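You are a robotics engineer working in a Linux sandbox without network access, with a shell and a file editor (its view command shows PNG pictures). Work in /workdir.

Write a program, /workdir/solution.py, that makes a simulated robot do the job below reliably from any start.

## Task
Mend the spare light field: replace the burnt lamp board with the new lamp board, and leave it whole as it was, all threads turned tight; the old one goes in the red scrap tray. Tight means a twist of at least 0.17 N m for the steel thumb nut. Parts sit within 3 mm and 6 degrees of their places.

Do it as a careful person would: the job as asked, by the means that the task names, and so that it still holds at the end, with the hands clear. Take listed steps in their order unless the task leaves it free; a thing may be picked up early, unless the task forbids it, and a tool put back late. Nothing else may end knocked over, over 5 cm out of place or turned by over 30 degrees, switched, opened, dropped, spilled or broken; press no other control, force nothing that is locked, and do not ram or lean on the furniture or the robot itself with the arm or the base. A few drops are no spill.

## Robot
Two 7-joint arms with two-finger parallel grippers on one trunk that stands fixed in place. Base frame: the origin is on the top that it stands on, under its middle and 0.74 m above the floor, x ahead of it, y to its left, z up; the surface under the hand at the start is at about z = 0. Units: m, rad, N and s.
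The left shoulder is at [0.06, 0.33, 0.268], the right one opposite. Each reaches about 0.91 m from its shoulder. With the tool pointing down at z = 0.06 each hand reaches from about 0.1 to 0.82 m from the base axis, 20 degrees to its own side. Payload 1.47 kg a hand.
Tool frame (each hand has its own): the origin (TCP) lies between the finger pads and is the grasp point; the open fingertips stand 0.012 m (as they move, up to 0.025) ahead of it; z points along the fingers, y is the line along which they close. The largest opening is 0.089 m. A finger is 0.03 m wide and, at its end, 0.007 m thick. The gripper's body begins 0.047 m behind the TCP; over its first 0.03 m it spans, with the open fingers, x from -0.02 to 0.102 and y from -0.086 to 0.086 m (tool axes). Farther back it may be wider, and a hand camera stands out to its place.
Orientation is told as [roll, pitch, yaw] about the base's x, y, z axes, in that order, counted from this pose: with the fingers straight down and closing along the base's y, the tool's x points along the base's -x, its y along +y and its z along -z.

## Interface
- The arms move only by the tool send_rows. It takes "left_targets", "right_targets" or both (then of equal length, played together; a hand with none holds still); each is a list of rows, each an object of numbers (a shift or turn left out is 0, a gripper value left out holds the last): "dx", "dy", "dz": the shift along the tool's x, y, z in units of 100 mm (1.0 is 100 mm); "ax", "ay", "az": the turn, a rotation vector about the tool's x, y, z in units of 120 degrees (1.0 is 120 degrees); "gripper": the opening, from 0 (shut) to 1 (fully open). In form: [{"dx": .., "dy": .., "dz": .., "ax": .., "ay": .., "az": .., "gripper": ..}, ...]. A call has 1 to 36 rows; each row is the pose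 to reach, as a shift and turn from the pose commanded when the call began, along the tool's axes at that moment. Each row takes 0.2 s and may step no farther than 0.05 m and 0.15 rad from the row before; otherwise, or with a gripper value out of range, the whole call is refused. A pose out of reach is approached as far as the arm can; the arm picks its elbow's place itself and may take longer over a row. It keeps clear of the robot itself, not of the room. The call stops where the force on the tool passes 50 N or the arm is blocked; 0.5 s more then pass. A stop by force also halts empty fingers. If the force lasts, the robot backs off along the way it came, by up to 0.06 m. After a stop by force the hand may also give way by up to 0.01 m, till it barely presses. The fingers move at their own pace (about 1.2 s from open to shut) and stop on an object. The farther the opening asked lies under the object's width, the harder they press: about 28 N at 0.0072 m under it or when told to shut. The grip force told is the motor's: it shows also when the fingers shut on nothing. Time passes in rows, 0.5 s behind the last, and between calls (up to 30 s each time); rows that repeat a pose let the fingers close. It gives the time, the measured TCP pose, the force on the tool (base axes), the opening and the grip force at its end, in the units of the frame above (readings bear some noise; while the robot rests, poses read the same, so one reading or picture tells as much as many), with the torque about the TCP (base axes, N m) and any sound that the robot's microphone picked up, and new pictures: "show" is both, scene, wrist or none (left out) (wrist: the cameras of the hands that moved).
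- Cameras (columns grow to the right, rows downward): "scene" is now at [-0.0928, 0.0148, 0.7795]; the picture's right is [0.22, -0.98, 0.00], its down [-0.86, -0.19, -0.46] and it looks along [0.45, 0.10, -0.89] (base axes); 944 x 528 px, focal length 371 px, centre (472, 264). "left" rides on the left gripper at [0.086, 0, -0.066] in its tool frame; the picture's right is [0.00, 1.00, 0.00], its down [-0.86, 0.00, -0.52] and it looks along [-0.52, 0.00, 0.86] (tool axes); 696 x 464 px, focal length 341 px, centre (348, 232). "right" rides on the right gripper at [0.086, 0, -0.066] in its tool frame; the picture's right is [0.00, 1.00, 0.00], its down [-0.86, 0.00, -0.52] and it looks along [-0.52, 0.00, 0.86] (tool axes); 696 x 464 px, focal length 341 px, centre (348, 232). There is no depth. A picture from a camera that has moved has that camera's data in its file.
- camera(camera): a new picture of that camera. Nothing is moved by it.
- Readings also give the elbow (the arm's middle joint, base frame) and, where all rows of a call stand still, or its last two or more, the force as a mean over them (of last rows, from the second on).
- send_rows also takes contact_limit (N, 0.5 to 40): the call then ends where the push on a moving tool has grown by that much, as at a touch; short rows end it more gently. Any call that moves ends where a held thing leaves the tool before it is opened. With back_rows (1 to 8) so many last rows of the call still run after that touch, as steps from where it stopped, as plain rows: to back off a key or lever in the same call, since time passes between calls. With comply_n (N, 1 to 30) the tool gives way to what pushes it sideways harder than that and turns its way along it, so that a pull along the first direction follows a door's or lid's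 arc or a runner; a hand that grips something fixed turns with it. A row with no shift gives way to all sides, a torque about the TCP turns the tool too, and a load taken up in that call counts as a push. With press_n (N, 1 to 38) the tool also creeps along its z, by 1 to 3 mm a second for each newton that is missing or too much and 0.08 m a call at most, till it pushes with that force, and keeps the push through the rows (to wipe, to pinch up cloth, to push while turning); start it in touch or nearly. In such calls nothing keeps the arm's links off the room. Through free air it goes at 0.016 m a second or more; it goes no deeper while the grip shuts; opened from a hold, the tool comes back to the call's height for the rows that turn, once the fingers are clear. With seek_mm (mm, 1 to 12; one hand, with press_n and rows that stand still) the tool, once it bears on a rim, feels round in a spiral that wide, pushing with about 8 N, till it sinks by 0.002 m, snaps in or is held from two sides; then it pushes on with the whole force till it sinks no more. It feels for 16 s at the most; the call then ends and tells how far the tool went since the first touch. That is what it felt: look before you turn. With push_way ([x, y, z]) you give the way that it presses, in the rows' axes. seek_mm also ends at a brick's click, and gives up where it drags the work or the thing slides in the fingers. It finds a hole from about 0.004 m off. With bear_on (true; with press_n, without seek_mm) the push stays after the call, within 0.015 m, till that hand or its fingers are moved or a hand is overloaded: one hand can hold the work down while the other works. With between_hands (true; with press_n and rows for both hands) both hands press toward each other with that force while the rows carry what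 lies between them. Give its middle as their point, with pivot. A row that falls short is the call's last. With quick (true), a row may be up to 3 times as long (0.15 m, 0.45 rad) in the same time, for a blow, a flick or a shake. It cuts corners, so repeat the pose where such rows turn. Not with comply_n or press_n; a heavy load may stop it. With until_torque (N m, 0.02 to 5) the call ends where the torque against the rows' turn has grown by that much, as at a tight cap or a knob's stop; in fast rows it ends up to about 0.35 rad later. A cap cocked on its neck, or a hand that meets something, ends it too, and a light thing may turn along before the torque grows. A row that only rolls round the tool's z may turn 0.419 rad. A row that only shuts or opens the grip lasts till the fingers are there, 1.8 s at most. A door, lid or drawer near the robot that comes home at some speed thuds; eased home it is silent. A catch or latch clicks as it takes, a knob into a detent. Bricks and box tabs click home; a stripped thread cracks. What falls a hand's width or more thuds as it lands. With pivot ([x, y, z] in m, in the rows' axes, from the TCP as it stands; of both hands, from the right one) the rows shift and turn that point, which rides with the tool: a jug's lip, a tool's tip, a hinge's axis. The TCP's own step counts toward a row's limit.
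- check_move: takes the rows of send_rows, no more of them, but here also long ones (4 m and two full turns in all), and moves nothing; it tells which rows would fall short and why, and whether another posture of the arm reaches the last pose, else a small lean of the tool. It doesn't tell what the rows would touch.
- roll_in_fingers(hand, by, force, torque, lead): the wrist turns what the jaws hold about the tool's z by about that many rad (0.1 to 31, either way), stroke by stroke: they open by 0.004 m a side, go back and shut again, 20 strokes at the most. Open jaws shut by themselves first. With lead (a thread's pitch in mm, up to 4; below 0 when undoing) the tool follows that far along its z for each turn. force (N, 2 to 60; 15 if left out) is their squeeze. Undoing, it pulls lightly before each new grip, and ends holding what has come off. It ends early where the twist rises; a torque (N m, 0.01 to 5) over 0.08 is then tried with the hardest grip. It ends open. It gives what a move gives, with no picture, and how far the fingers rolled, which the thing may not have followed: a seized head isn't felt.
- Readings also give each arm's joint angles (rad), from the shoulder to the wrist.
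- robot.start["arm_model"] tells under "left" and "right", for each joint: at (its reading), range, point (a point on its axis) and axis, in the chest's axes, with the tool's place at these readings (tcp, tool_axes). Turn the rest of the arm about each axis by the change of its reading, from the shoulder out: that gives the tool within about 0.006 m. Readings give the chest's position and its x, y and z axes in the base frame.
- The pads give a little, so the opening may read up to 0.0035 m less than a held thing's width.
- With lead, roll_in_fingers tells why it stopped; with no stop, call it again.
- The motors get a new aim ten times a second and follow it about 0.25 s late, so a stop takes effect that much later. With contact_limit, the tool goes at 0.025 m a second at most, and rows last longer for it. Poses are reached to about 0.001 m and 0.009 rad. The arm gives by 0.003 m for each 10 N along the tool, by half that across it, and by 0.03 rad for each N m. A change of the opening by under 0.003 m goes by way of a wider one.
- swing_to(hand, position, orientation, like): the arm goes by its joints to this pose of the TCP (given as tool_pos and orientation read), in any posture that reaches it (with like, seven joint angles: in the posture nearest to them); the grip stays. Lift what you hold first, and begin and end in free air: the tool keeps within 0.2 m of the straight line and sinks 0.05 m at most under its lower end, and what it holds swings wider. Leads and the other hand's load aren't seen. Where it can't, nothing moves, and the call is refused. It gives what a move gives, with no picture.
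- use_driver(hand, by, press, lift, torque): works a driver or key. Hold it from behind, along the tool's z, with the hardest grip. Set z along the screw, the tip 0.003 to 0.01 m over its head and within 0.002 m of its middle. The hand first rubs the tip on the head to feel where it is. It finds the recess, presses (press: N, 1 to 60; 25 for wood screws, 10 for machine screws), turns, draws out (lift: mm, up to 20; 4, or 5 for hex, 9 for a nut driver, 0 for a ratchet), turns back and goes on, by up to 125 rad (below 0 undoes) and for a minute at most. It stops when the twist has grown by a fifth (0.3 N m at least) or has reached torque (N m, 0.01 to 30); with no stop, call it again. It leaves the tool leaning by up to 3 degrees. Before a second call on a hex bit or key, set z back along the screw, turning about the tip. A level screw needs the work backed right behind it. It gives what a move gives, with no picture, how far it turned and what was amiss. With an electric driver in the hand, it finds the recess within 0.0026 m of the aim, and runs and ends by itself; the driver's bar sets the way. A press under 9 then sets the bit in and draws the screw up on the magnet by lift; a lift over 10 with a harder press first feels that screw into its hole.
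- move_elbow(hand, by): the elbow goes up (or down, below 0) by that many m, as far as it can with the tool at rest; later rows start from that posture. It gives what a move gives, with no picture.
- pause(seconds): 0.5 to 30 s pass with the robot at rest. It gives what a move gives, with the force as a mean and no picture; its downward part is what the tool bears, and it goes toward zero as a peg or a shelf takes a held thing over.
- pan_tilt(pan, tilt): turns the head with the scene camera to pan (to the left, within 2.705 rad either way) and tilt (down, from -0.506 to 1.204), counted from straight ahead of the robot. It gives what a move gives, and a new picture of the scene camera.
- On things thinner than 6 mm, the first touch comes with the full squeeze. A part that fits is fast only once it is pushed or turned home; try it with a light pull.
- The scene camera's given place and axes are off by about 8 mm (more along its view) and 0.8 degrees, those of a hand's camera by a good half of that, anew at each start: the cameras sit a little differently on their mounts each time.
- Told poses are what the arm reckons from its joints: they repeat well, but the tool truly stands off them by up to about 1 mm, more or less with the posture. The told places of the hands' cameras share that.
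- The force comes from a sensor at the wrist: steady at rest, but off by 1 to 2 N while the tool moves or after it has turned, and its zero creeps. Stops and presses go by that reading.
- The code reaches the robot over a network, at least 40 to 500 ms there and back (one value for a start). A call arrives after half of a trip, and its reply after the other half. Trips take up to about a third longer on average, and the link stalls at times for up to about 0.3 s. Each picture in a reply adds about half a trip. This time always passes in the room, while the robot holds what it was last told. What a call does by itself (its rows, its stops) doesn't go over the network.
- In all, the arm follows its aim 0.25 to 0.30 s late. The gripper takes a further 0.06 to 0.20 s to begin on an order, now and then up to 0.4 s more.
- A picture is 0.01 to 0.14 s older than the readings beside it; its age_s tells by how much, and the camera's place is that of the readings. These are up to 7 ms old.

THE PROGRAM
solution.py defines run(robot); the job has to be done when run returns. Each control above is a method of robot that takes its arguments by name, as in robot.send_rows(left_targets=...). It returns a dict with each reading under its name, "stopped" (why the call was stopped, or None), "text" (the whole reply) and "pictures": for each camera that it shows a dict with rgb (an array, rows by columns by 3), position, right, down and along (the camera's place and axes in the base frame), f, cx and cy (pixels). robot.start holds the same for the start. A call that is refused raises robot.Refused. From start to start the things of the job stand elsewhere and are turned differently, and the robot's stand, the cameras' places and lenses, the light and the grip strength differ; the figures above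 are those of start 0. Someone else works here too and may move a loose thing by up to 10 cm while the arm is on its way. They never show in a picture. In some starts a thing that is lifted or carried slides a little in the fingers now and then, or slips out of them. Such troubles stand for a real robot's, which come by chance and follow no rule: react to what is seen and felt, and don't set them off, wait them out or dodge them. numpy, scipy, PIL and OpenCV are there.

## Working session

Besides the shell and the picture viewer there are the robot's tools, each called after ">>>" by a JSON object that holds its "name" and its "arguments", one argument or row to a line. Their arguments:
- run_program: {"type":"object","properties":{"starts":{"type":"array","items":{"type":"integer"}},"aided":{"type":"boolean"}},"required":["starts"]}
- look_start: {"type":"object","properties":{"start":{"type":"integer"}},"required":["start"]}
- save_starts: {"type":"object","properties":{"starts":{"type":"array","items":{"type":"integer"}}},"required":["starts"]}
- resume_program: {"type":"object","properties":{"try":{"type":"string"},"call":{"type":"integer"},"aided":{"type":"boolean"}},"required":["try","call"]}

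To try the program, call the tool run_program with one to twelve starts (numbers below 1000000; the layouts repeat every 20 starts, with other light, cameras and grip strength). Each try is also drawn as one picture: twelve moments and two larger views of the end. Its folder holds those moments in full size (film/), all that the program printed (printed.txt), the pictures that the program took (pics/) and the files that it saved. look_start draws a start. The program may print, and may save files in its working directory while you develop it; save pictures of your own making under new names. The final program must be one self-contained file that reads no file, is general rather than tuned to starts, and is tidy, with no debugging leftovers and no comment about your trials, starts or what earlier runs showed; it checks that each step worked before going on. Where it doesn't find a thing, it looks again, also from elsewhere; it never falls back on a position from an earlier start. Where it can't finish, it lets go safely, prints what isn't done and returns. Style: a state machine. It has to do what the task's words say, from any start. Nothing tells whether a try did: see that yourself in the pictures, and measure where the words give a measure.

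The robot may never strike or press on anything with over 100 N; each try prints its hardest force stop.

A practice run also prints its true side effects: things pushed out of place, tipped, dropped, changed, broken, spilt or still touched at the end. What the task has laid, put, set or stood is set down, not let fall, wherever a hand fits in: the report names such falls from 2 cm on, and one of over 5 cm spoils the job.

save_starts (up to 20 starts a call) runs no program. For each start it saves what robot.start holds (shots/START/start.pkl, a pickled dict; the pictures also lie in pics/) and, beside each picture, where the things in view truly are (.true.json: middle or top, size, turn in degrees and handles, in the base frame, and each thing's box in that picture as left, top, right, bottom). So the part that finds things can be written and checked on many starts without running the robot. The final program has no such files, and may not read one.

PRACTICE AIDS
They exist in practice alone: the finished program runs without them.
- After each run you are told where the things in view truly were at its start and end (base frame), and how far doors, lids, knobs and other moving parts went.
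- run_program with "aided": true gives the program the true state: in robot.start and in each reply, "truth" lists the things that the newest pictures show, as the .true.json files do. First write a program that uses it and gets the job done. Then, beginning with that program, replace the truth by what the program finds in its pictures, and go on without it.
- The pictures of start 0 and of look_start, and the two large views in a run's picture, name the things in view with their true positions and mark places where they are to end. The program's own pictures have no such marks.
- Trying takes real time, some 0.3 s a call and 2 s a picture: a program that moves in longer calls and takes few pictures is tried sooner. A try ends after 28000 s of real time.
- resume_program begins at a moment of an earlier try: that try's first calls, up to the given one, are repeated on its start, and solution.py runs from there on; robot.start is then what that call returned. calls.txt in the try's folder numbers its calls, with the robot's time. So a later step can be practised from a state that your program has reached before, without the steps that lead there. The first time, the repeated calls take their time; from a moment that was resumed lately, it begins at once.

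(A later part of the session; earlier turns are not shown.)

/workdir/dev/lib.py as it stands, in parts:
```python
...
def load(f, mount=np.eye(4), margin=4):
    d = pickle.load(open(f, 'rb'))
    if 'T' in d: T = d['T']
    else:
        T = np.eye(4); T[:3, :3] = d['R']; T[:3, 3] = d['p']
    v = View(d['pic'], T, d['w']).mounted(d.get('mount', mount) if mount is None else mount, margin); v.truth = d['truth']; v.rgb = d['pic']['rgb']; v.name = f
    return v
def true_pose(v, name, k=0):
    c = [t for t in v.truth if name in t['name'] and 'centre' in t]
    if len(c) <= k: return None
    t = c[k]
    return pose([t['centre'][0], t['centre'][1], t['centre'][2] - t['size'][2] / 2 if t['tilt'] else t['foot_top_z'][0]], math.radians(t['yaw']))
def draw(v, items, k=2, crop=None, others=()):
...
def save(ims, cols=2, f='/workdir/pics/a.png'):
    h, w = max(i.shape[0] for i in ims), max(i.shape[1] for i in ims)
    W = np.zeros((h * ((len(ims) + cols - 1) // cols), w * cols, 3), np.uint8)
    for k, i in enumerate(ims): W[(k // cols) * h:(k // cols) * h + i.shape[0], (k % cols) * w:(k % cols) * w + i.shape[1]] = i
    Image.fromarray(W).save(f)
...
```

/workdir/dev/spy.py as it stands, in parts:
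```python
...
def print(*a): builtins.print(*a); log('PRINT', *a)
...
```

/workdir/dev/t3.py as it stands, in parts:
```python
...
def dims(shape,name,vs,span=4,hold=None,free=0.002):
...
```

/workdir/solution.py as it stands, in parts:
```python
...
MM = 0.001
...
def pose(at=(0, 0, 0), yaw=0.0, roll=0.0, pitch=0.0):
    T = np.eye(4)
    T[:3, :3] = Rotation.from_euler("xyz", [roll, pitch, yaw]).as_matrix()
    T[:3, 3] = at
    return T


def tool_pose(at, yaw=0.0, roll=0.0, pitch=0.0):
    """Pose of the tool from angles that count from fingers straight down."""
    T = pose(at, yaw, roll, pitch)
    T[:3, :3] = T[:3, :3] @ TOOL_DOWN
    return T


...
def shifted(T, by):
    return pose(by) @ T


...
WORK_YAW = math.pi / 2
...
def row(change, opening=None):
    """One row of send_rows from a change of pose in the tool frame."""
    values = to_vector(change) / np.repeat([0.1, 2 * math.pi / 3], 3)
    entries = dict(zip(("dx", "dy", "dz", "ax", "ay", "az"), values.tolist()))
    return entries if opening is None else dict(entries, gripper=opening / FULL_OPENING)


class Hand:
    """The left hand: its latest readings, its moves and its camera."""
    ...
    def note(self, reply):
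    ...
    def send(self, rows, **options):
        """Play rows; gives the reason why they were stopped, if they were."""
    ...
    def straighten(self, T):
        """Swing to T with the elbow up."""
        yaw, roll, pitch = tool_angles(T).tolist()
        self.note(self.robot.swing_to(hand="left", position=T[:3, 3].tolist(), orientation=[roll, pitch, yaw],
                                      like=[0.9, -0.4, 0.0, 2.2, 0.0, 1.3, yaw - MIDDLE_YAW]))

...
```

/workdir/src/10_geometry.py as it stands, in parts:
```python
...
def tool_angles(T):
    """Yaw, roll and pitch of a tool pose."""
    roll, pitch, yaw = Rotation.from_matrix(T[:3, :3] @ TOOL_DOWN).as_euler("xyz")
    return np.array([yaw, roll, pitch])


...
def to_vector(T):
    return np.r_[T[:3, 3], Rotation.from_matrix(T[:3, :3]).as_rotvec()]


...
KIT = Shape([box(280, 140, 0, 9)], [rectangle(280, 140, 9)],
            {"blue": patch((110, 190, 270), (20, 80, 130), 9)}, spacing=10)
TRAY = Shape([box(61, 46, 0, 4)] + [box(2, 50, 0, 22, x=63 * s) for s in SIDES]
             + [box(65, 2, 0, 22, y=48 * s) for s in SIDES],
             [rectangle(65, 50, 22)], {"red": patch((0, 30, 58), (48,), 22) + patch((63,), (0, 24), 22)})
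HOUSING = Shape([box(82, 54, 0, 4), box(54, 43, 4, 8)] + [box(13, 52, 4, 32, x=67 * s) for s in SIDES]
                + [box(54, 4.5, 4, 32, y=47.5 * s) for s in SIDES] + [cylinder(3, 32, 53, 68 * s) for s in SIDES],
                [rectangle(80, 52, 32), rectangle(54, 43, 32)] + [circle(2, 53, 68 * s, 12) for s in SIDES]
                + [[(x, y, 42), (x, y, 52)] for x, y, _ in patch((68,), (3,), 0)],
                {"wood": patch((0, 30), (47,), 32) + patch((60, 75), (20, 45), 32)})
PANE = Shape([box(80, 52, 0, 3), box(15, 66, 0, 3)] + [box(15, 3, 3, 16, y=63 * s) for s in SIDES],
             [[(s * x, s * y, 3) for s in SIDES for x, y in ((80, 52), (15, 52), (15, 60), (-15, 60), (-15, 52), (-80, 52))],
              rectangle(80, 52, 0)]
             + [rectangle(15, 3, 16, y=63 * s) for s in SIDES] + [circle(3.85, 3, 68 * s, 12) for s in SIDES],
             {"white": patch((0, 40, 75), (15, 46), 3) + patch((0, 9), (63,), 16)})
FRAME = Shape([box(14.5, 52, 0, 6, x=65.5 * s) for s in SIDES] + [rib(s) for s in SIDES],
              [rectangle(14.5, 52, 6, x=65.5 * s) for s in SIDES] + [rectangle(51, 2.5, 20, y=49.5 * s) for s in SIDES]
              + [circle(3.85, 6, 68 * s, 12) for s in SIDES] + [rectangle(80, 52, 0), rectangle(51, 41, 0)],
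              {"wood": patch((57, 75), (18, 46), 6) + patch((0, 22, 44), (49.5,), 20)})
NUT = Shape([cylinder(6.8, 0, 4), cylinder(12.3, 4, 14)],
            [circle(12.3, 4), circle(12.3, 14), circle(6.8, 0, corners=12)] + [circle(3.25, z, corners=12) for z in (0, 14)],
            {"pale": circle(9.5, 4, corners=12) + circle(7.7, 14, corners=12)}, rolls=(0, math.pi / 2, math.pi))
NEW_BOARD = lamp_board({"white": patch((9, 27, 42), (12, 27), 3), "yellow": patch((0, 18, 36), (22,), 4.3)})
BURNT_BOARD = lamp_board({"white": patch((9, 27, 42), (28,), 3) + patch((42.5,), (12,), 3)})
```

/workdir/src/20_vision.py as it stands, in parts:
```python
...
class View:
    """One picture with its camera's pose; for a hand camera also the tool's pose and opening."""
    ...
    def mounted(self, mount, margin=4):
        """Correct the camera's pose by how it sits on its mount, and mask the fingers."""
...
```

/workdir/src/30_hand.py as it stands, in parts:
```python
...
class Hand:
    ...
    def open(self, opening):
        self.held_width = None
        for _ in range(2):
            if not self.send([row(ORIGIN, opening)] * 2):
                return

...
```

>>> {"name": "run_program", "arguments": {
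  "starts": [0,2],
  "aided": true
}}

```text
start 0: the program ran to its end; ended at 479 s after 238 calls; force stops 0; side effects: none; picture: runs/009_start0/film.png
truly, at the start (base frame, m): light field housing middle [0.238, 0.045, 0.036], turned -90.0 degrees; new lamp board middle [0.394, 0.263, 0.018], turned -56.0 degrees; opal pane middle [0.238, 0.045, 0.049], turned -90.0 degrees; wooden field frame middle [0.238, 0.045, 0.054], turned -90.0 degrees; steel thumb nut middle [0.238, 0.113, 0.057], turned -90.0 degrees; steel thumb nut middle [0.238, -0.023, 0.057], turned -90.0 degrees; scrap tray top [0.225, -0.155, 0.013], turned 90.0 degrees; light field leaflet middle [0.573, 0.098, 0.133], turned -90.0 degrees; red scrap tray middle [0.225, -0.155, 0.02], turned -90.0 degrees; repair kit board middle [0.3, 0.045, 0.005], turned -90.0 degrees
truly, at the end (base frame, m): light field housing middle [0.238, 0.046, 0.036], turned -90.0 degrees; new lamp board middle [0.327, 0.244, 0.018], turned -58.0 degrees; opal pane middle [0.238, 0.046, 0.049], turned -90.0 degrees; wooden field frame middle [0.238, 0.046, 0.054], turned -90.0 degrees; steel thumb nut middle [0.238, 0.114, 0.057], turned -90.0 degrees; steel thumb nut middle [0.32, -0.081, 0.016], turned -158.0 degrees; scrap tray top [0.225, -0.155, 0.013], turned 90.0 degrees; repair kit board middle [0.3, 0.045, 0.005], turned -90.0 degrees; red scrap tray middle [0.225, -0.155, 0.02], turned -90.0 degrees; light field leaflet middle [0.593, 0.092, 0.133], turned -90.0 degrees
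Could not undo the second thumb nut yet: the thumb nut is nowhere to be seen
Could not undo the second thumb nut yet: the thumb nut is nowhere to be seen
Could not undo the second thumb nut yet: the thumb nut is nowhere to be seen
Could not undo the second thumb nut yet: the thumb nut is nowhere to be seen
Could not undo the second thumb nut yet: the thumb nut is nowhere to be seen
Could not undo the second thumb nut yet: the thumb nut is nowhere to be seen
Not done: undo the second thumb nut; take off the frame; take off the pane; lay the burnt lamp board in the scrap tray; fit the new lamp board; put the pane back; put the frame back; turn the first thumb nut tight; turn the second thumb nut tight; check the finished work

start 2: the program ran to its end; ended at 652 s after 381 calls; force stops 0; side effects: none; picture: runs/009_start2/film.png
truly, at the start (base frame, m): light field housing middle [0.288, -0.005, 0.036], turned -90.0 degrees; new lamp board middle [0.449, 0.28, 0.017], turned 98.0 degrees; opal pane middle [0.288, -0.005, 0.049], turned -90.0 degrees; wooden field frame middle [0.288, -0.005, 0.054], turned -90.0 degrees; steel thumb nut middle [0.288, 0.063, 0.057], turned -90.0 degrees; steel thumb nut middle [0.288, -0.073, 0.057], turned -90.0 degrees; scrap tray top [0.275, -0.205, 0.013], turned 90.0 degrees; repair kit board middle [0.35, -0.005, 0.005], turned -90.0 degrees; light field leaflet middle [0.617, -0.062, 0.133], turned -88.0 degrees; red scrap tray middle [0.275, -0.205, 0.02], turned -90.0 degrees
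truly, at the end (base frame, m): light field housing middle [0.288, -0.005, 0.036], turned -90.0 degrees; new lamp board middle [0.449, 0.28, 0.017], turned 98.0 degrees; opal pane middle [0.288, 0.181, 0.017], turned -89.0 degrees; wooden field frame middle [0.429, -0.003, 0.019], turned -90.0 degrees; steel thumb nut middle [0.397, 0.119, 0.016], turned -120.0 degrees; steel thumb nut middle [0.368, -0.131, 0.016], turned 178.0 degrees; burnt lamp board middle [0.38, -0.214, 0.018], turned -90.0 degrees; scrap tray top [0.275, -0.205, 0.013], turned 90.0 degrees; repair kit board middle [0.35, -0.005, 0.005], turned -90.0 degrees; light field leaflet middle [0.617, -0.062, 0.133], turned -88.0 degrees; red scrap tray middle [0.275, -0.205, 0.02], turned -90.0 degrees
Could not lay the burnt lamp board in the scrap tray yet: the burnt lamp board did not reach the tray's floor
Could not lay the burnt lamp board in the scrap tray yet: the burnt lamp board did not reach the tray's floor
Could not lay the burnt lamp board in the scrap tray yet: the burnt lamp board did not reach the tray's floor
Could not lay the burnt lamp board in the scrap tray yet: the burnt lamp board did not reach the tray's floor
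Could not lay the burnt lamp board in the scrap tray yet: the burnt lamp board did not reach the tray's floor
Could not lay the burnt lamp board in the scrap tray yet: the burnt lamp board did not reach the tray's floor
Not done: lay the burnt lamp board in the scrap tray; fit the new lamp board; put the pane back; put the frame back; turn the first thumb nut tight; turn the second thumb nut tight; check the finished work
```

```bash
cd /workdir; grep -v '      \. ' runs/009_start0/log.txt | head -48 | cut -c1-260; tail -1 runs/009_start0/log.txt
```

```text
   0.0 #0 STATE survey 
   0.0 #0    search kit ['kit [299.   32.5   4.3] y89.2 t0.1 q0.68', 'kit [298.9  32.5   4.3] y89.2 t0.1 q0.68']
  15.9 #9    search field frame ['field frame [240.3  47.   53.2] y89.7 t0.0 ERR [ 2.3  2.  -0.8] y-90.0 t0 q0.85']
  32.3 #19    refine1 field frame [240.3  46.1  52.7] y89.6 t0.1 ERR [ 2.3  1.1 -1.3] y-90.0 t0 q0.80
  32.3 #19    refine1 field frame [238.5  47.6  51.8] y89.6 t0.2 ERR [ 0.5  2.6 -2.2] y-90.0 t0 q0.82
  32.3 #19    refine1 field frame [238.   48.3  52.8] y89.6 t0.3 ERR [ 0.   3.3 -1.2] y-90.0 t0 q0.78
  32.3 #19    refine1 field frame [235.8  46.2  52.5] y89.6 t0.0 ERR [-2.2  1.2 -1.5] y-90.0 t0 q0.80
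  32.3 #19    refine1 field frame [237.   43.9  52.5] y89.6 t0.0 ERR [-1.  -1.1 -1.5] y-90.0 t0 q0.79
  32.3 #19    refine1 field frame [238.1  46.2  53.5] y90.3 t0.0 ERR [ 0.1  1.2 -0.5] y-90.0 t0 q0.78
  32.3 #19    refine1 field frame [238.   45.6  53.2] y90.2 t0.1 ERR [ 0.   0.6 -0.8] y-90.0 t0 q0.82
  32.3 #19    refine1 field frame [238.   45.9  53. ] y90.2 t0.3 ERR [-0.   0.9 -1. ] y-90.0 t0 q0.78
  32.3 #19    refine1 field frame [238.1  45.9  53.2] y90.3 t0.1 ERR [ 0.1  0.9 -0.8] y-90.0 t0 q0.80
  32.3 #19    refine1 field frame [237.9  46.   53.3] y90.3 t0.1 ERR [-0.1  1.  -0.7] y-90.0 t0 q0.80
  32.3 #19    calib field frame [238.1  46.   53.2] y90.3 t0.1 ERR [ 0.1  1.  -0.8] y-90.0 t0 [ -0.21  -1.89  -1.44  -0.06   1.14 -11.46] [0.71 0.79 0.76 0.79 0.77]
  32.3 #19    search kit ['kit [301.3  46.1   2.8] y90.3 t0.1 ERR [ 1.3  1.1 -2.2] y-90.0 t0 q0.67', 'kit [301.3  46.    2.9] y90.3 t0.1 ERR [ 1.3  1.  -2.1] y-90.0 t0 q0.67']
  32.3 #19    search red scrap ['red scrap [ 227.7 -154.4   19. ] y-89.6 t0.2 ERR [ 2.7  0.6 -1. ] y-90.0 t0 q0.68']
  45.8 #23    refine2 red scrap [ 225.4 -154.3   18.5] y-89.7 t0.1 ERR [ 0.4  0.7 -1.5] y-90.0 t0 q0.83
  45.8 #23    search new ['new [393.6 264.6  16.4] y124.6 t1.1 ERR [-0.4  1.6 -1.6] y-56.0 t0 q0.74', 'new [393.5 264.6  16.3] y-55.5 t0.8 ERR [-0.5  1.6 -1.7] y-56.0 t0 q0.73']
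  45.8 #23    search new ['new [237.5  47.6  50.5] y-91.7 t164.5 ERR [-156.5 -215.4   32.5] y-56.0 t0 q0.37', 'new [253.1  68.4  57.5] y-179.2 t161.5 ERR [-140.9 -194.6   39.5] y-56.0 t0 q0.31']
  58.3 #27    refine2 new [394.3 264.1  17.1] y124.4 t0.3 ERR [ 0.3  1.1 -0.9] y-56.0 t0 q0.82
  58.3 #27 STATE undo thumb nut
  63.5 #31    refine2 field frame [238.3  45.8  53.4] y90.3 t0.0 ERR [ 0.3  0.8 -0.6] y-90.0 t0 q0.86
  63.5 #31   field housing [238.3  45.8  34.7] y90.3 t0.0 ERR [ 0.3  0.8 -1.3] y-90.0 t0
  68.3 #35    refine2 nut [238.3 -22.2  56.8] y-0.0 t0.6 ERR [ 0.3  0.8 -0.2] y-90.0 t0 q0.84
  80.2 #42   reached nut [238.4 -21.9  56.1] y0.0 t0.0 ERR [ 0.4  1.1 -0.9] y-90.0 t0 cost 0.00 [ 0.  0. 28.]
 143.7 #54    refine1 nut [238.9 -21.   82.7] y1.9 t0.9 ERR [-0.1  2.  -0.3] y22.0 t0 q0.83
 143.7 #54   in hand [ 1.1   0.4  28.28] [-91.69   0.66  -0.6 ]
 151.6 #57    refine1 nut [320.1 -80.1  30.9] y-178.7 t0.8 ERR [ 0.1 -0.1 -0.1] y-158.0 t1 q0.82
 151.6 #57   in hand [-0.94 -0.77 27.83] [-91.72   0.14  -0.39]
 155.0 #59    refine1 nut [320.4 -80.4  15.6] y-177.6 t0.7 ERR [ 0.4  0.6 -0.4] y-158.0 t0 q0.93
 155.0 #59   in hand [-0.75 -0.55 28.53] [-92.33   0.66  -0.2 ]
 155.0 #59   lowered True goal [319.64 -81.55   9.  ] off [ 0.81  1.21 -0.43] tilt 0.7
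 165.1 #68    refine2 nut [320.4 -80.5  16.8] y12.1 t1.2 ERR [0.4 0.5 0.8] y-158.0 t0 q0.79
 165.1 #68 STATE undo thumb nut
 169.9 #72    refine2 field frame [238.3  46.5  53.5] y90.6 t0.0 ERR [ 0.3  0.5 -0.5] y-90.0 t0 q0.83
 169.9 #72   field housing [238.3  46.5  34.7] y90.6 t0.0 ERR [ 0.3  0.5 -1.3] y-90.0 t0
 176.0 #76    refine2 nut [238.9 115.2  56.2] y0.3 t0.4 ERR [ 0.9  1.2 -0.8] y-90.0 t0 q0.81
 176.0 #76   NOT CONFIRMED thumb nut
 184.4 #82    search nut ['nut [444.8 -50.   16.4] y87.5 t78.0 ERR [124.8  31.    0.4] y-158.0 t0 q0.22', 'nut [ 169.5 -140.2   32.3] y112.1 t33.7 ERR [-150.5  -59.2   16.3] y-158.0 t0 q0.16']
 184.4 #82    search nut ['nut [472.9 -66.4  16. ] y76.9 t63.6 ERR [152.9  14.6   0. ] y-158.0 t0 q0.39', 'nut [214.4  83.7  55.3] y87.2 t105.0 ERR [-23.6 -30.3  -1.7] y-90.0 t0 q0.37']
 184.4 #82    search nut ['nut [464.5 232.5  13.2] y-13.0 t114.9 ERR [226.5 118.5 -43.8] y-90.0 t0 q0.46', 'nut [463.7 166.2  16.6] y-82.0 t116.8 ERR [225.7  52.2 -40.4] y-90.0 t0 q0.37']
 195.8 #86    refine2 nut [480.5 235.4  13.3] y-20.5 t111.5 ERR [242.5 121.4 -43.7] y-90.0 t0 q0.17
 195.8 #86   NOT CONFIRMED thumb nut
 201.9 #90    refine2 nut [488.1 -74.1  24.6] y82.3 t71.6 ERR [168.1   6.9   8.6] y-158.0 t0 q0.18
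 201.9 #90   NOT CONFIRMED thumb nut
 208.0 #94    refine2 nut [208.9  77.7  55.4] y86.6 t94.7 ERR [-29.1 -36.3  -1.6] y-90.0 t0 q0.24
 208.0 #94   NOT CONFIRMED thumb nut
 217.6 #100    search nut ['nut [326.5 208.7  14.1] y98.6 t35.8 ERR [ 88.5  94.7 -42.9] y-90.0 t0 q0.23']
 478.6 #238 END cpu 94.270470034
```

```bash
cd /workdir; grep -v '      \. ' runs/009_start2/log.txt | awk '/STATE take_off/{p=1} p' | head -56 | cut -c1-200; grep -n -m3 hardest runs/009_start*/log.txt | cut -c1-200
```

```text
 249.7 #105 STATE take_off frame
 253.6 #109    refine2 field frame [287.4  -6.3  53.2] y90.2 t0.2 ERR [-0.6 -1.3 -0.8] y-90.0 t0 q0.84
 253.6 #109   field housing [287.4  -6.3  34.2] y90.2 t0.0 ERR [-0.6 -1.3 -1.8] y-90.0 t0
 262.5 #117   reached field frame [287.4  -6.1  53.4] y90.2 t0.0 ERR [-0.6 -1.1 -0.6] y-90.0 t0 cost 0.00 [-34.   -51.79  33.74]
 268.1 #120    refine1 field frame [286.9  -5.8  80.3] y90.5 t0.3 ERR [-1.1 -0.8 -1.7] y-90.0 t0 q0.83
 268.1 #120   in hand [-34.54  45.59  43.82] [-0.3   9.97  0.17]
 272.7 #124    refine1 field frame [427.1  -4.5  34. ] y90.4 t0.2 ERR [-1.9 -0.5 -2. ] y-90.0 t0 q0.83
 272.7 #124   in hand [-34.61  46.2   44.19] [-0.33  9.94  0.12]
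 275.8 #126    refine1 field frame [427.6  -3.7  17.8] y89.9 t0.4 ERR [-1.4 -0.7 -1.2] y-90.0 t0 q0.84
 275.8 #126   in hand [-34.37  45.43  43.72] [-0.31  9.9   0.11]
 275.8 #126   lowered True goal [427.33  -4.02   9.  ] off [ 0.25  0.35 -1.18] tilt 0.4
 283.0 #132    refine2 field frame [428.2  -4.5  18.7] y89.9 t0.1 ERR [-0.8 -1.5 -0.3] y-90.0 t0 q0.81
 283.0 #132 STATE take_off pane
 287.1 #136    refine2 pane [287.2  -6.6  48.2] y90.3 t0.3 ERR [-0.8 -1.6 -0.8] y-90.0 t0 q0.89
 287.1 #136   field housing [287.5  -6.   34.2] y90.3 t0.0 ERR [-0.5 -1.  -1.8] y-90.0 t0
 296.7 #144   reached pane [287.2  -6.5  48.1] y90.3 t0.0 ERR [-0.8 -1.5 -0.9] y-90.0 t0 cost 0.00 [  0.   -63.    29.17]
 302.1 #147    refine1 pane [287.4  -6.3  76. ] y90.6 t0.6 ERR [-0.6 -0.3 -1. ] y-89.0 t0 q0.68
 302.1 #147   in hand [-0.49 62.95 29.15] [ 0.03 -0.46  0.12]
 307.1 #151    refine1 pane [287.6 180.   31.9] y90.2 t0.5 ERR [-0.4 -1.  -0.1] y-90.0 t1 q0.64
 307.1 #151   in hand [ 0.28 62.83 28.75] [-0.23  0.02 -0.08]
 310.4 #153    refine1 pane [287.8 180.1  15.6] y90.5 t0.7 ERR [-0.2 -0.9 -1.4] y-89.0 t0 q0.71
 310.4 #153   in hand [-0.33 63.38 29.45] [-0.06 -0.67  0.11]
 310.4 #153   lowered True goal [287.59 180.42   9.  ] off [ 0.13 -0.35 -1.35] tilt 0.7
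 316.8 #159    refine2 pane [287.9 180.1  16. ] y90.6 t0.1 ERR [-0.1 -0.9 -1. ] y-89.0 t0 q0.94
 316.8 #159 STATE scrap 
 322.6 #163    refine2 red scrap [ 275.1 -205.5   15.5] y90.3 t0.2 ERR [ 0.1 -0.5 -4.5] y-90.0 t0 q0.76
 327.9 #167    refine2 housing [287.4  -6.2  34.6] y90.2 t0.1 ERR [-0.6 -1.2 -1.4] y-90.0 t0 q0.88
 327.9 #167   field housing [287.4  -6.2  34.6] y90.2 t0.0 ERR [-0.6 -1.2 -1.4] y-90.0 t0
 332.0 #171    refine2 burnt [287.6  -6.5  25.2] y90.2 t0.6 ERR [-0.4 -1.5 -0.8] y-90.0 t0 q0.82
 340.8 #179   reached burnt [287.6  -6.1  25.4] y90.3 t0.0 ERR [-0.4 -1.1 -0.6] y-90.0 t0 cost 0.00 [ 0.    0.   30.46]
 346.2 #182    refine1 burnt [288.   -5.5  52.7] y90.8 t0.3 ERR [ 0.  -0.5 -1.3] y-89.0 t0 q0.82
 346.2 #182   in hand [-0.3  -0.32 31.13] [-0.11  0.27 -0.25]
 351.8 #186    refine1 burnt [ 274.7 -205.3   32.8] y90.5 t0.3 ERR [-0.3 -0.3 -1.2] y-90.0 t0 q0.84
 351.8 #186   in hand [-0.48 -0.72 30.89] [-0.17  0.19 -0.04]
 354.8 #188    refine1 burnt [ 275.7 -205.8   20.8] y90.0 t0.2 ERR [-0.3  0.2 -1.2] y-90.0 t0 q0.84
 354.8 #188   in hand [-0.41 -0.51 31.3 ] [-0.24  0.08 -0.02]
 354.8 #188   lowered False goal [ 275.14 -205.47    8.51] off [ 0.51 -0.31  3.29] tilt 0.2
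 354.8 #188 PRINT Could not lay the burnt lamp board in the scrap tray yet: the burnt lamp board did not reach the tray's floor
 354.8 #188 STATE recover 
 376.3 #196 STATE scrap 
 380.9 #200    refine2 red scrap [ 275.2 -205.5   15.2] y90.2 t0.0 ERR [ 0.2 -0.5 -4.8] y-90.0 t0 q0.80
 385.5 #204    refine2 housing [287.8  -5.7  34.5] y90.2 t0.1 ERR [-0.2 -0.7 -1.5] y-90.0 t0 q0.93
 385.5 #204   field housing [287.8  -5.7  34.5] y90.2 t0.0 ERR [-0.2 -0.7 -1.5] y-90.0 t0
 390.0 #208    refine2 burnt [ 378.9 -214.6   17. ] y90.4 t1.4 ERR [-1.1 -0.6 -1. ] y-90.0 t0 q0.69
 398.5 #216   reached burnt [ 378.8 -214.7   16.9] y90.4 t0.0 ERR [-1.2 -0.7 -1.1] y-90.0 t0 cost 0.00 [ 0.    0.   30.46]
 403.9 #219    refine1 burnt [ 378.9 -214.2   43.5] y90.4 t0.1 ERR [-0.1 -0.2 -1.5] y-90.0 t0 q0.77
 403.9 #219   in hand [-1.26 -0.46 31.07] [ 0.02 -0.12  0.19]
 407.9 #223    refine1 burnt [ 275.1 -206.3   31.8] y90.0 t0.1 ERR [ 0.1 -0.3 -1.2] y-90.0 t0 q0.84
 407.9 #223   in hand [-1.33 -0.59 31.4 ] [-0.12 -0.2   0.28]
 410.9 #225    refine1 burnt [ 275.2 -206.3   20.5] y90.1 t0.2 ERR [-0.8 -0.3 -1.5] y-90.0 t0 q0.80
 410.9 #225   in hand [-0.92 -0.35 31.07] [-0.2  -0.46  0.2 ]
 410.9 #225   lowered False goal [ 275.17 -205.51    8.25] off [ 0.01 -0.8   3.28] tilt 0.2
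 410.9 #225 PRINT Could not lay the burnt lamp board in the scrap tray yet: the burnt lamp board did not reach the tray's floor
 410.9 #225 STATE recover 
 431.4 #233 STATE scrap 
 435.1 #237    refine2 red scrap [ 275.  -205.5   14.7] y90.1 t0.1 ERR [-0.  -0.5 -5.3] y-90.0 t0 q0.86
```

```bash
cd /workdir; cat >> dev/lib.py <<'E'
NAMES=['kit','tray','housing','burnt','new','pane','frame','nut0','nut1']; SHAPES=[KIT,TRAY,HOUSING,BURNT_BOARD,NEW_BOARD,PANE,FRAME,NUT,NUT]
def V(run,n):
    d=pickle.load(open('/workdir/runs/%s/v%04d.pkl'%(run,n),'rb')); d['pic']['rgb']=cv2.imdecode(d['pic']['rgb'],1)
    v=View(d['pic'],d['T'],d['w'],d['kb']).mounted(d['mount']); v.truth=d['truth']; v.rgb=d['pic']['rgb']; v.d=d
    v.P=dict(zip(NAMES,d['parts']))
    if d['load'] is not None: v.P[NAMES[d['load']]]=d['T']@d['in_hand']
    v.B=lambda *but:[(s,v.P[n]) for s,n in zip(SHAPES,NAMES) if v.P[n] is not None and n not in but]
    return v
def nums(run): return [int(f[-8:-4]) for f in sorted(glob.glob('/workdir/runs/%s/v*.pkl'%run))]
E
cat > dev/show.py <<'E'
"""show.py run cols n n n [o]"""
exec(open('/workdir/dev/lib.py').read())
a=sys.argv[1:]; ov='o' in a; a=[x for x in a if x!='o']; N=nums(a[0])
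vs=[V(a[0],max(k for k in N if k<=int(n))) for n in a[2:]]
save([draw(v,v.B(),1) if ov else v.rgb for v in vs],int(a[1]))
E
cat > /tmp/t.py <<'E'
exec(open('/workdir/dev/t3.py').read())
last=None
for n in nums('009_start0')[:40]:
    v=V('009_start0',n); nb=[t['centre'] for t in v.truth if 'new' in t['name']]
    if n<70: print(n, tool_angles(v.tool), to_vector(inv(v.tool)@v.told)*1000, v.d['pic'].get('age_s'), nb)
    elif nb and nb!=last: print(n,nb)
    last=nb or last
dims(TRAY,'red scrap',[V('009_start2',n) for n in (161,163,198,200)]+[V('009_start0',n) for n in (21,23)],span=2)
save([draw(V('009_start2',161),[(TRAY,true_pose(V('009_start2',161),'red scrap'))],4,(230,20,470,300))],1)
E
python /tmp/t.py; grep -n 'new \[' runs/009_start0/log.txt | wc -l; grep '      \. ' runs/009_start0/log.txt | sed -n 24,44p | cut -c1-240
```

```text
5 [-0.01 -0.01  0.34] [  86.1     0.44  -66.69 -430.84 -424.55 1527.66] 0.112 [[0.394, 0.263, 0.018]]
7 [-0.    0.01  0.34] [  85.52    0.82  -66.56 -425.48 -427.82 1529.29] 0.11 [[0.394, 0.263, 0.018]]
9 [0.   0.   0.34] [  86.14    1.02  -65.8  -425.41 -426.21 1530.63] 0.111 [[0.394, 0.263, 0.018]]
11 [0.  0.  0.2] [  86.08    0.94  -66.35 -426.67 -426.5  1528.95] 0.133 [[0.394, 0.263, 0.018]]
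13 [1.57 0.   0.54] [  86.18   -0.43  -66.54 -427.2  -426.52 1531.25] 0.11 [[0.394, 0.263, 0.018]]
15 [ 1.57 -0.01 -0.  ] [  85.97    0.05  -66.27 -424.29 -426.68 1529.95] 0.138 [[0.394, 0.263, 0.018]]
17 [-3.14  0.    0.2 ] [  86.85   -0.79  -66.09 -426.14 -425.78 1531.05] 0.14 [[0.394, 0.263, 0.018]]
19 [-1.88 -0.01  0.2 ] [  87.33    0.2   -66.25 -426.47 -424.77 1531.42] 0.116 [[0.394, 0.263, 0.018]]
21 [ 1.57 -0.    0.5 ] [  86.04   -0.76  -66.57 -427.   -426.72 1527.07] 0.137 [[0.394, 0.263, 0.018]]
23 [ 1.58 -0.01 -0.  ] [  85.8     0.12  -66.16 -426.62 -428.22 1529.49] 0.139 [[0.394, 0.263, 0.018]]
25 [ 1.57 -0.    0.5 ] [  85.96   -0.36  -66.61 -428.73 -428.83 1528.8 ] 0.126 [[0.394, 0.263, 0.018]]
27 [ 1.57  0.   -0.01] [  85.44   -0.48  -66.2  -425.47 -425.79 1530.07] 0.134 [[0.394, 0.263, 0.018]]
29 [1.57 0.   0.5 ] [  85.46   -0.49  -66.54 -425.87 -423.85 1530.7 ] 0.137 [[0.394, 0.263, 0.018]]
31 [1.57 0.   0.  ] [  85.94   -0.46  -66.53 -424.23 -427.26 1529.9 ] 0.141 [[0.394, 0.263, 0.018]]
33 [ 1.56 -0.    0.5 ] [  85.74   -0.26  -67.05 -424.4  -426.99 1528.56] 0.117 [[0.394, 0.263, 0.018]]
35 [ 1.57 -0.    0.  ] [  85.9    -0.06  -66.6  -424.18 -427.84 1530.8 ] 0.135 [[0.394, 0.263, 0.018]]
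37 [-0.53 -0.    0.  ] [  86.46    0.71  -66.24 -427.12 -425.48 1527.29] 0.132 [[0.394, 0.263, 0.018]]
54 [-1.57  0.    0.  ] [  87.7     0.43  -66.4  -425.58 -425.89 1529.3 ] 0.131 [[0.394, 0.263, 0.018]]
57 [ 1.56  0.02 -0.01] [  85.43   -0.82  -66.38 -426.19 -426.86 1528.44] 0.123 [[0.394, 0.263, 0.018]]
59 [ 1.57 -0.   -0.01] [  85.84   -0.3   -66.1  -424.08 -426.84 1529.12] 0.129 [[0.394, 0.263, 0.018]]
65 [1.57 0.   0.5 ] [  85.88   -0.46  -66.67 -427.18 -425.72 1529.33] 0.134 [[0.394, 0.263, 0.018]]
68 [1.57 0.   0.01] [  86.14   -0.36  -66.82 -423.25 -426.38 1529.3 ] 0.119 [[0.394, 0.263, 0.018]]
84 [[0.335, 0.246, 0.018]]
86 [[0.327, 0.244, 0.018]]
red scrap 6
   x 65.0 22.0 -> [64.94 21.46] 280 0.24
   y 50.0 22.0 -> [49.48 22.91] 345 0.22
3
  78.2 #41       . send 1  p [238.5 -22.   94.2] o [0.0, 0.004, -0.524] F [0.2, 0.2, 0.0] Tz 0.0 w 0.0355 q [ 0.9 -0.   0.2  2.5  0.   0.7 -2.6]  
  80.2 #42       . send 6 {'contact_limit': 4.0} p [238.  -22.5  76.6] o [0.0, -0.009, -0.524] F [-0.2, 0.0, -0.1] Tz 0.0 w 0.0355 q [ 0.9  0.   0.2  2.5 -0.   0.6 -2.6]  
  87.1 #43       . send 28  p [238.9 -21.5  78.7] o [0.002, 0.0, -0.522] F [-0.2, 0.2, -0.2] Tz 0.01 w 0.0365 q [ 0.8  0.   0.3  2.5 -0.   0.6 -2.6]  
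  94.5 #44       . send 28  p [237.8 -22.5  78.4] o [-0.001, 0.007, -0.525] F [-0.1, 0.1, 0.0] Tz 0.01 w 0.0355 q [ 0.7  0.   0.4  2.5 -0.   0.6 -2.6]  
 101.5 #45       . send 28  p [238.4 -21.1  79.6] o [-0.003, -0.003, -0.527] F [-0.2, -0.1, 0.0] Tz 0.0 w 0.0355 q [ 0.6  0.   0.5  2.5 -0.   0.6 -2.6]  
 108.4 #46       . send 28  p [238.2 -22.4  81. ] o [-0.002, 0.001, -0.524] F [-0.1, 0.2, 0.0] Tz 0.01 w 0.0355 q [ 0.6  0.   0.5  2.5 -0.   0.6 -2.6]  
 115.2 #47       . send 28  p [238.3 -21.5  80.3] o [0.0, 0.0, -0.52] F [-0.1, -0.2, 0.1] Tz 0.0 w 0.036 q [ 0.6  0.   0.5  2.5 -0.   0.6 -2.6]  
 122.1 #48       . send 28  p [238.7 -22.6  82.7] o [-0.002, -0.002, -0.523] F [0.4, -0.3, -0.2] Tz 0.0 w 0.036 q [ 0.6  0.   0.5  2.5 -0.   0.6 -2.6]  
 128.9 #49       . send 28  p [238.5 -21.2  82.6] o [0.004, -0.002, -0.524] F [-0.3, 0.3, -0.3] Tz 0.01 w 0.0365 q [ 0.6  0.   0.5  2.5 -0.   0.6 -2.6]  
 135.7 #50       . send 28  p [238.4 -22.5  84. ] o [0.0, 0.002, -0.524] F [0.2, -0.1, 0.1] Tz 0.01 w 0.036 q [ 0.6  0.   0.5  2.5 -0.   0.6 -2.6]  
 139.4 #51       . send 14  p [237.9 -21.5  84. ] o [0.002, 0.0, -1.567] F [0.7, -0.8, -0.4] Tz -0.02 w 0.0233 q [ 0.6  0.   0.5  2.5 -0.   0.6  2.7]  
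 140.6 #52       . send 2  p [238.1 -21.3  84. ] o [0.0, 0.0, -1.567] F [-0.5, -0.6, 0.0] Tz -0.02 w 0.0233 q [0.6 0.  0.5 2.5 0.  0.6 2.7]  
 143.7 #53       . send 11 {'contact_limit': 4.0} p [238.4 -22.  104. ] o [0.0, 0.0, -1.567] F [-0.2, -0.1, 0.0] Tz 0.0 w 0.0233 q [ 0.6 -0.1  0.5  2.5  0.   0.7  2.6]  
 150.2 #55       . send 25  p [320.  -80.7 104.3] o [0.008, -0.012, 1.574] F [0.1, 0.2, -0.2] Tz 0.0 w 0.0233 q [ 0.5  0.3  0.6  2.1 -0.2  0.8 -0.4]  
 151.6 #56       . send 3  p [319.7 -81.3  51.7] o [0.016, -0.01, 1.564] F [-0.2, -0.1, -0.2] Tz 0.0 w 0.0233 q [ 0.5  0.4  0.5  2.2 -0.3  0.7 -0.4]  
 155.0 #58       . send 9 {'contact_limit': 3.0} p [319.9 -81.3  37.1] o [0.0, -0.007, 1.572] F [-0.1, 0.4, -0.2] Tz 0.01 w 0.0233 q [ 0.5  0.4  0.5  2.2 -0.3  0.6 -0.3] STOP stopped in row 9 (left hand): the force on the tool changed by as
 157.2 #60       . send 2  p [320.  -81.5  37. ] o [-0.002, -0.005, 1.573] F [-0.1, 0.1, -0.1] Tz 0.0 w 0.0365 q [ 0.5  0.4  0.5  2.2 -0.3  0.6 -0.3]  
 158.3 #61       . send 1  p [319.7 -81.7  61.5] o [-0.002, -0.005, 1.573] F [-0.1, 0.0, -0.2] Tz -0.01 w 0.0365 q [ 0.5  0.4  0.5  2.2 -0.3  0.7 -0.4]  
 159.4 #62       . send 1  p [319.5 -81.5  96.9] o [-0.002, -0.005, 1.573] F [0.1, 0.1, -0.2] Tz 0.0 w 0.0365 q [ 0.5  0.3  0.6  2.1 -0.2  0.8 -0.4]  
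 161.0 #63       . send 4  p [322.1 -13.   95.8] o [0.001, 0.498, 1.574] F [-0.2, 0.5, 0.3] Tz 0.01 w 0.0888 q [ 0.2 -0.   0.7  2.6  1.1  0.4 -1.7]  
 162.1 #64       . send 1  p [320.6 -12.7  73.9] o [0.003, 0.496, 1.574] F [0.0, 0.4, -0.1] Tz 0.0 w 0.0888 q [ 0.2  0.1  0.7  2.6  1.2  0.3 -1.8]  
```

View /workdir/pics/a.png

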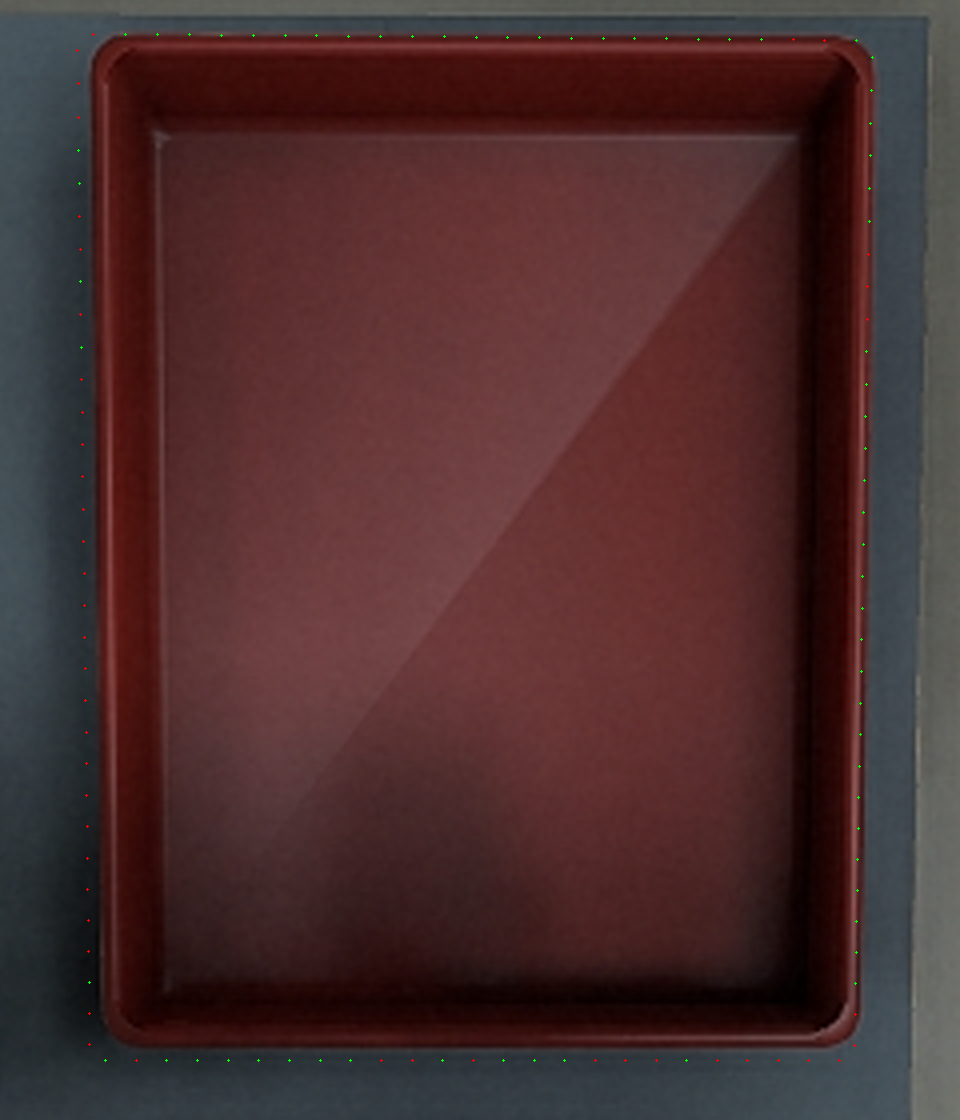

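```bash
cd /workdir; cat > dev/e8.py <<'E'

def run(robot):
    np.set_printoptions(suppress=True, precision=1, linewidth=200)
    robot.swing_to(hand="right", position=[0.33, -0.4, 0.38], orientation=[0, 0, 2.9], like=[-0.2, -0.55, 0.0, 2.1, 0.0, 1.55, 0.0])
    h = Hand(robot); h.straighten(tool_pose((0.3, 0.04, 0.2), WORK_YAW))
    C = [h.tool]; f = open('log.txt', 'w')
    def e(): return to_vector(pose(-C[0][:3, 3]) @ h.tool @ inv(C[0]) @ pose(C[0][:3, 3])) * 1000
    def go(d, n=1, **k):
        h.send([row(inv(C[0]) @ shifted(C[0], np.array(d) * MM * (i + 1) / n)) for i in range(n)], **k); C[0] = shifted(C[0], np.array(d) * MM); a = e()
        r = robot.send_rows(left_targets=[{}], show='wrist'); h.note(r); b = e(); c = to_vector(inv(h.tool) @ View(r['pictures']['left']).told) * 1000 if 'left' in r['pictures'] else list(r['pictures'])
        h.note(robot.pause(seconds=2)); print(d, k and 'CL', a, b, e(), c[:3], file=f, flush=True)
    for d, n in (((0, 0, -50), 2), ((0, 0, -10), 2), ((0, 0, -3), 1), ((0, 0, -3), 1), ((0.5, 0, -3), 1), ((-0.5, 0, -3), 1), ((0, 0.5, -3), 1), ((0, -0.5, -3), 1), ((0.5, 0, 0), 1), ((-0.5, 0, 0), 1), ((0, 0.5, 0), 1), ((0, -0.5, 0), 1), ((0, 0, 20), 2), ((0, 100, 0), 4), ((0, -100, 0), 4), ((0, 0, -10), 5)):
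        go(d, n)
    for d, n in (((0, 0, -10), 5), ((0, 0, -10), 5), ((0, 0, 10), 5), ((0, 0, -10), 5)):
        go(d, n, contact_limit=3)
E
cat src/00* src/10* src/20* src/30* dev/e8.py > solution.py
```

```text
(no output)
```

>>> {"name": "run_program", "arguments": {
  "starts": [0],
  "aided": true
}}

```text
start 0: the program ran to its end; ended at 112 s after 62 calls; force stops 0; side effects: none; picture: runs/010_start0/film.png
truly, at the start (base frame, m): light field housing middle [0.238, 0.045, 0.036], turned -90.0 degrees; new lamp board middle [0.394, 0.263, 0.018], turned -56.0 degrees; opal pane middle [0.238, 0.045, 0.049], turned -90.0 degrees; wooden field frame middle [0.238, 0.045, 0.054], turned -90.0 degrees; steel thumb nut middle [0.238, 0.113, 0.057], turned -90.0 degrees; steel thumb nut middle [0.238, -0.023, 0.057], turned -90.0 degrees; scrap tray top [0.225, -0.155, 0.013], turned 90.0 degrees; light field leaflet middle [0.573, 0.098, 0.133], turned -90.0 degrees; red scrap tray middle [0.225, -0.155, 0.02], turned -90.0 degrees; repair kit board middle [0.3, 0.045, 0.005], turned -90.0 degrees
truly, at the end (base frame, m): light field housing middle [0.238, 0.045, 0.036], turned -90.0 degrees; new lamp board middle [0.394, 0.263, 0.018], turned -56.0 degrees; opal pane middle [0.238, 0.045, 0.049], turned -90.0 degrees; wooden field frame middle [0.238, 0.045, 0.054], turned -90.0 degrees; steel thumb nut middle [0.238, 0.113, 0.057], turned -90.0 degrees; steel thumb nut middle [0.238, -0.023, 0.057], turned -90.0 degrees; scrap tray top [0.225, -0.155, 0.013], turned 90.0 degrees; repair kit board middle [0.3, 0.045, 0.005], turned -90.0 degrees; red scrap tray middle [0.225, -0.155, 0.02], turned -90.0 degrees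; light field leaflet middle [0.573, 0.098, 0.133], turned -90.0 degrees
```

```bash
cd /workdir; cat runs/010_start0/log.txt
```

```text
(0, 0, -50) {} [ 0.6  0.5  0.4 -0.   0.   0. ] [ 0.3  0.6  0.3 -2.  -1.  -2. ] [ 0.3  0.6  0.2 -2.  -1.  -2. ] [ 85.4  -0.7 -66.1]
(0, 0, -10) {} [ 0.4  0.7 -0.4 -0.   0.   0. ] [ 0.4  0.6 -0.1 -2.  -1.  -2. ] [ 0.4  0.6 -0.1 -2.  -1.  -2. ] [ 85.7  -0.6 -66.3]
(0, 0, -3) {} [ 0.5  0.7  0.  -0.   0.   0. ] [ 0.5  0.7  0.1 -2.  -1.  -2. ] [ 0.5  0.7  0.1 -2.  -1.  -2. ] [ 85.8  -0.6 -66. ]
(0, 0, -3) {} [ 0.5  0.6  0.  -2.  -1.   0. ] [ 0.5  0.7  0.  -2.  -1.  -2. ] [ 0.5  0.7  0.  -2.  -1.  -2. ] [ 85.9  -0.5 -66.1]
(0.5, 0, -3) {} [-0.2  0.7  0.  -2.  -1.   0. ] [-0.2  0.8  0.1 -2.  -1.  -2. ] [-0.2  0.8  0.1 -2.  -1.  -2. ] [ 85.9  -0.8 -66.1]
(-0.5, 0, -3) {} [ 0.4  0.7 -0.3 -0.   0.   0. ] [ 0.5  0.6  0.  -2.  -1.  -2. ] [ 0.5  0.6 -0.1 -2.  -1.  -2. ] [ 85.6  -0.4 -66.1]
(0, 0.5, -3) {} [ 0.3  1.  -0.3 -0.   0.   0. ] [ 0.3  0.8  0.  -2.  -1.  -2. ] [ 0.3  0.9  0.  -2.  -1.  -2. ] [ 85.4  -0.5 -66. ]
(0, -0.5, -3) {} [ 0.3  0.4 -0.3 -2.  -1.  -2. ] [ 0.3  0.6 -0.3 -2.  -1.  -2. ] [ 0.3  0.6 -0.3 -2.  -1.  -2. ] [ 85.8  -0.6 -66.1]
(0.5, 0, 0) {} [-0.2  0.6 -0.3 -2.  -1.  -2. ] [-0.2  0.6 -0.3 -2.  -1.  -2. ] [-0.2  0.6 -0.3 -2.  -1.  -2. ] [ 85.8  -0.6 -66.1]
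(-0.5, 0, 0) {} [ 0.3  0.6 -0.3 -2.  -1.  -2. ] [ 0.3  0.6 -0.3 -2.  -1.  -2. ] [ 0.3  0.6 -0.3 -2.  -1.  -2. ] [ 85.8  -0.6 -66.1]
(0, 0.5, 0) {} [ 0.3  1.  -0.4 -0.  -1.  -2. ] [ 0.3  0.9 -0.3 -2.  -1.  -2. ] [ 0.3  0.9 -0.3 -2.  -1.  -2. ] [ 85.6  -0.4 -66.4]
(0, -0.5, 0) {} [ 0.3  0.5 -0.1 -2.  -1.  -2. ] [ 0.3  0.6 -0.2 -2.  -1.  -2. ] [ 0.3  0.6 -0.2 -2.  -1.  -2. ] [ 85.8  -0.8 -66. ]
(0, 0, 20) {} [ 0.5  1.2  0.1 -2.  -1.   0. ] [ 0.4  0.9 -0.1 -0.   0.  -2. ] [ 0.4  0.9 -0.1 -2.  -1.  -2. ] [ 85.8  -0.3 -66.4]
(0, 100, 0) {} [ 0.1  1.1 -0.3 -3.   0.  -2. ] [ 0.5  0.6 -0.1 -2.  -0.   0. ] [ 0.4  0.6 -0.1 -2.  -0.   0. ] [ 85.4  -0.4 -66.3]
(0, -100, 0) {} [-0.   0.4 -0.5  2.  -0.  -2. ] [ 0.   0.4 -0.5 -2.   1.  -2. ] [ 0.   0.4 -0.4 -2.   1.  -2. ] [ 85.7  -0.8 -66.3]
(0, 0, -10) {} [ 0.3  0.6  0.1 -2.   1.  -1. ] [ 0.3  0.6  0.2 -2.  -1.  -2. ] [ 0.3  0.7  0.2 -2.  -1.  -1. ] [ 85.6  -0.5 -65.8]
(0, 0, -10) CL [ 0.2  0.8 -0.2  0.   1.  -2. ] [ 0.3  0.7  0.  -2.  -1.  -2. ] [ 0.3  0.8  0.  -2.   1.  -2. ] [ 85.7  -0.6 -66.5]
(0, 0, -10) CL [ 0.1  0.7 -0.1  0.   1.  -2. ] [ 0.1  0.7  0.2 -2.  -1.  -2. ] [ 0.1  0.7  0.2 -2.  -1.  -2. ] [ 85.7  -0.8 -66.3]
(0, 0, 10) CL [ 0.   0.4  0.1 -2.  -1.  -2. ] [ 0.   0.7 -0.1 -2.   1.  -2. ] [ 0.   0.7 -0.1 -2.   1.  -1. ] [ 85.7  -0.7 -66.5]
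(0, 0, -10) CL [ 0.3  0.7 -0.1  0.   1.  -2. ] [ 0.3  0.6  0.2 -2.  -1.  -2. ] [ 0.3  0.7  0.1 -2.  -1.  -2. ] [ 85.7  -0.4 -66.2]
```

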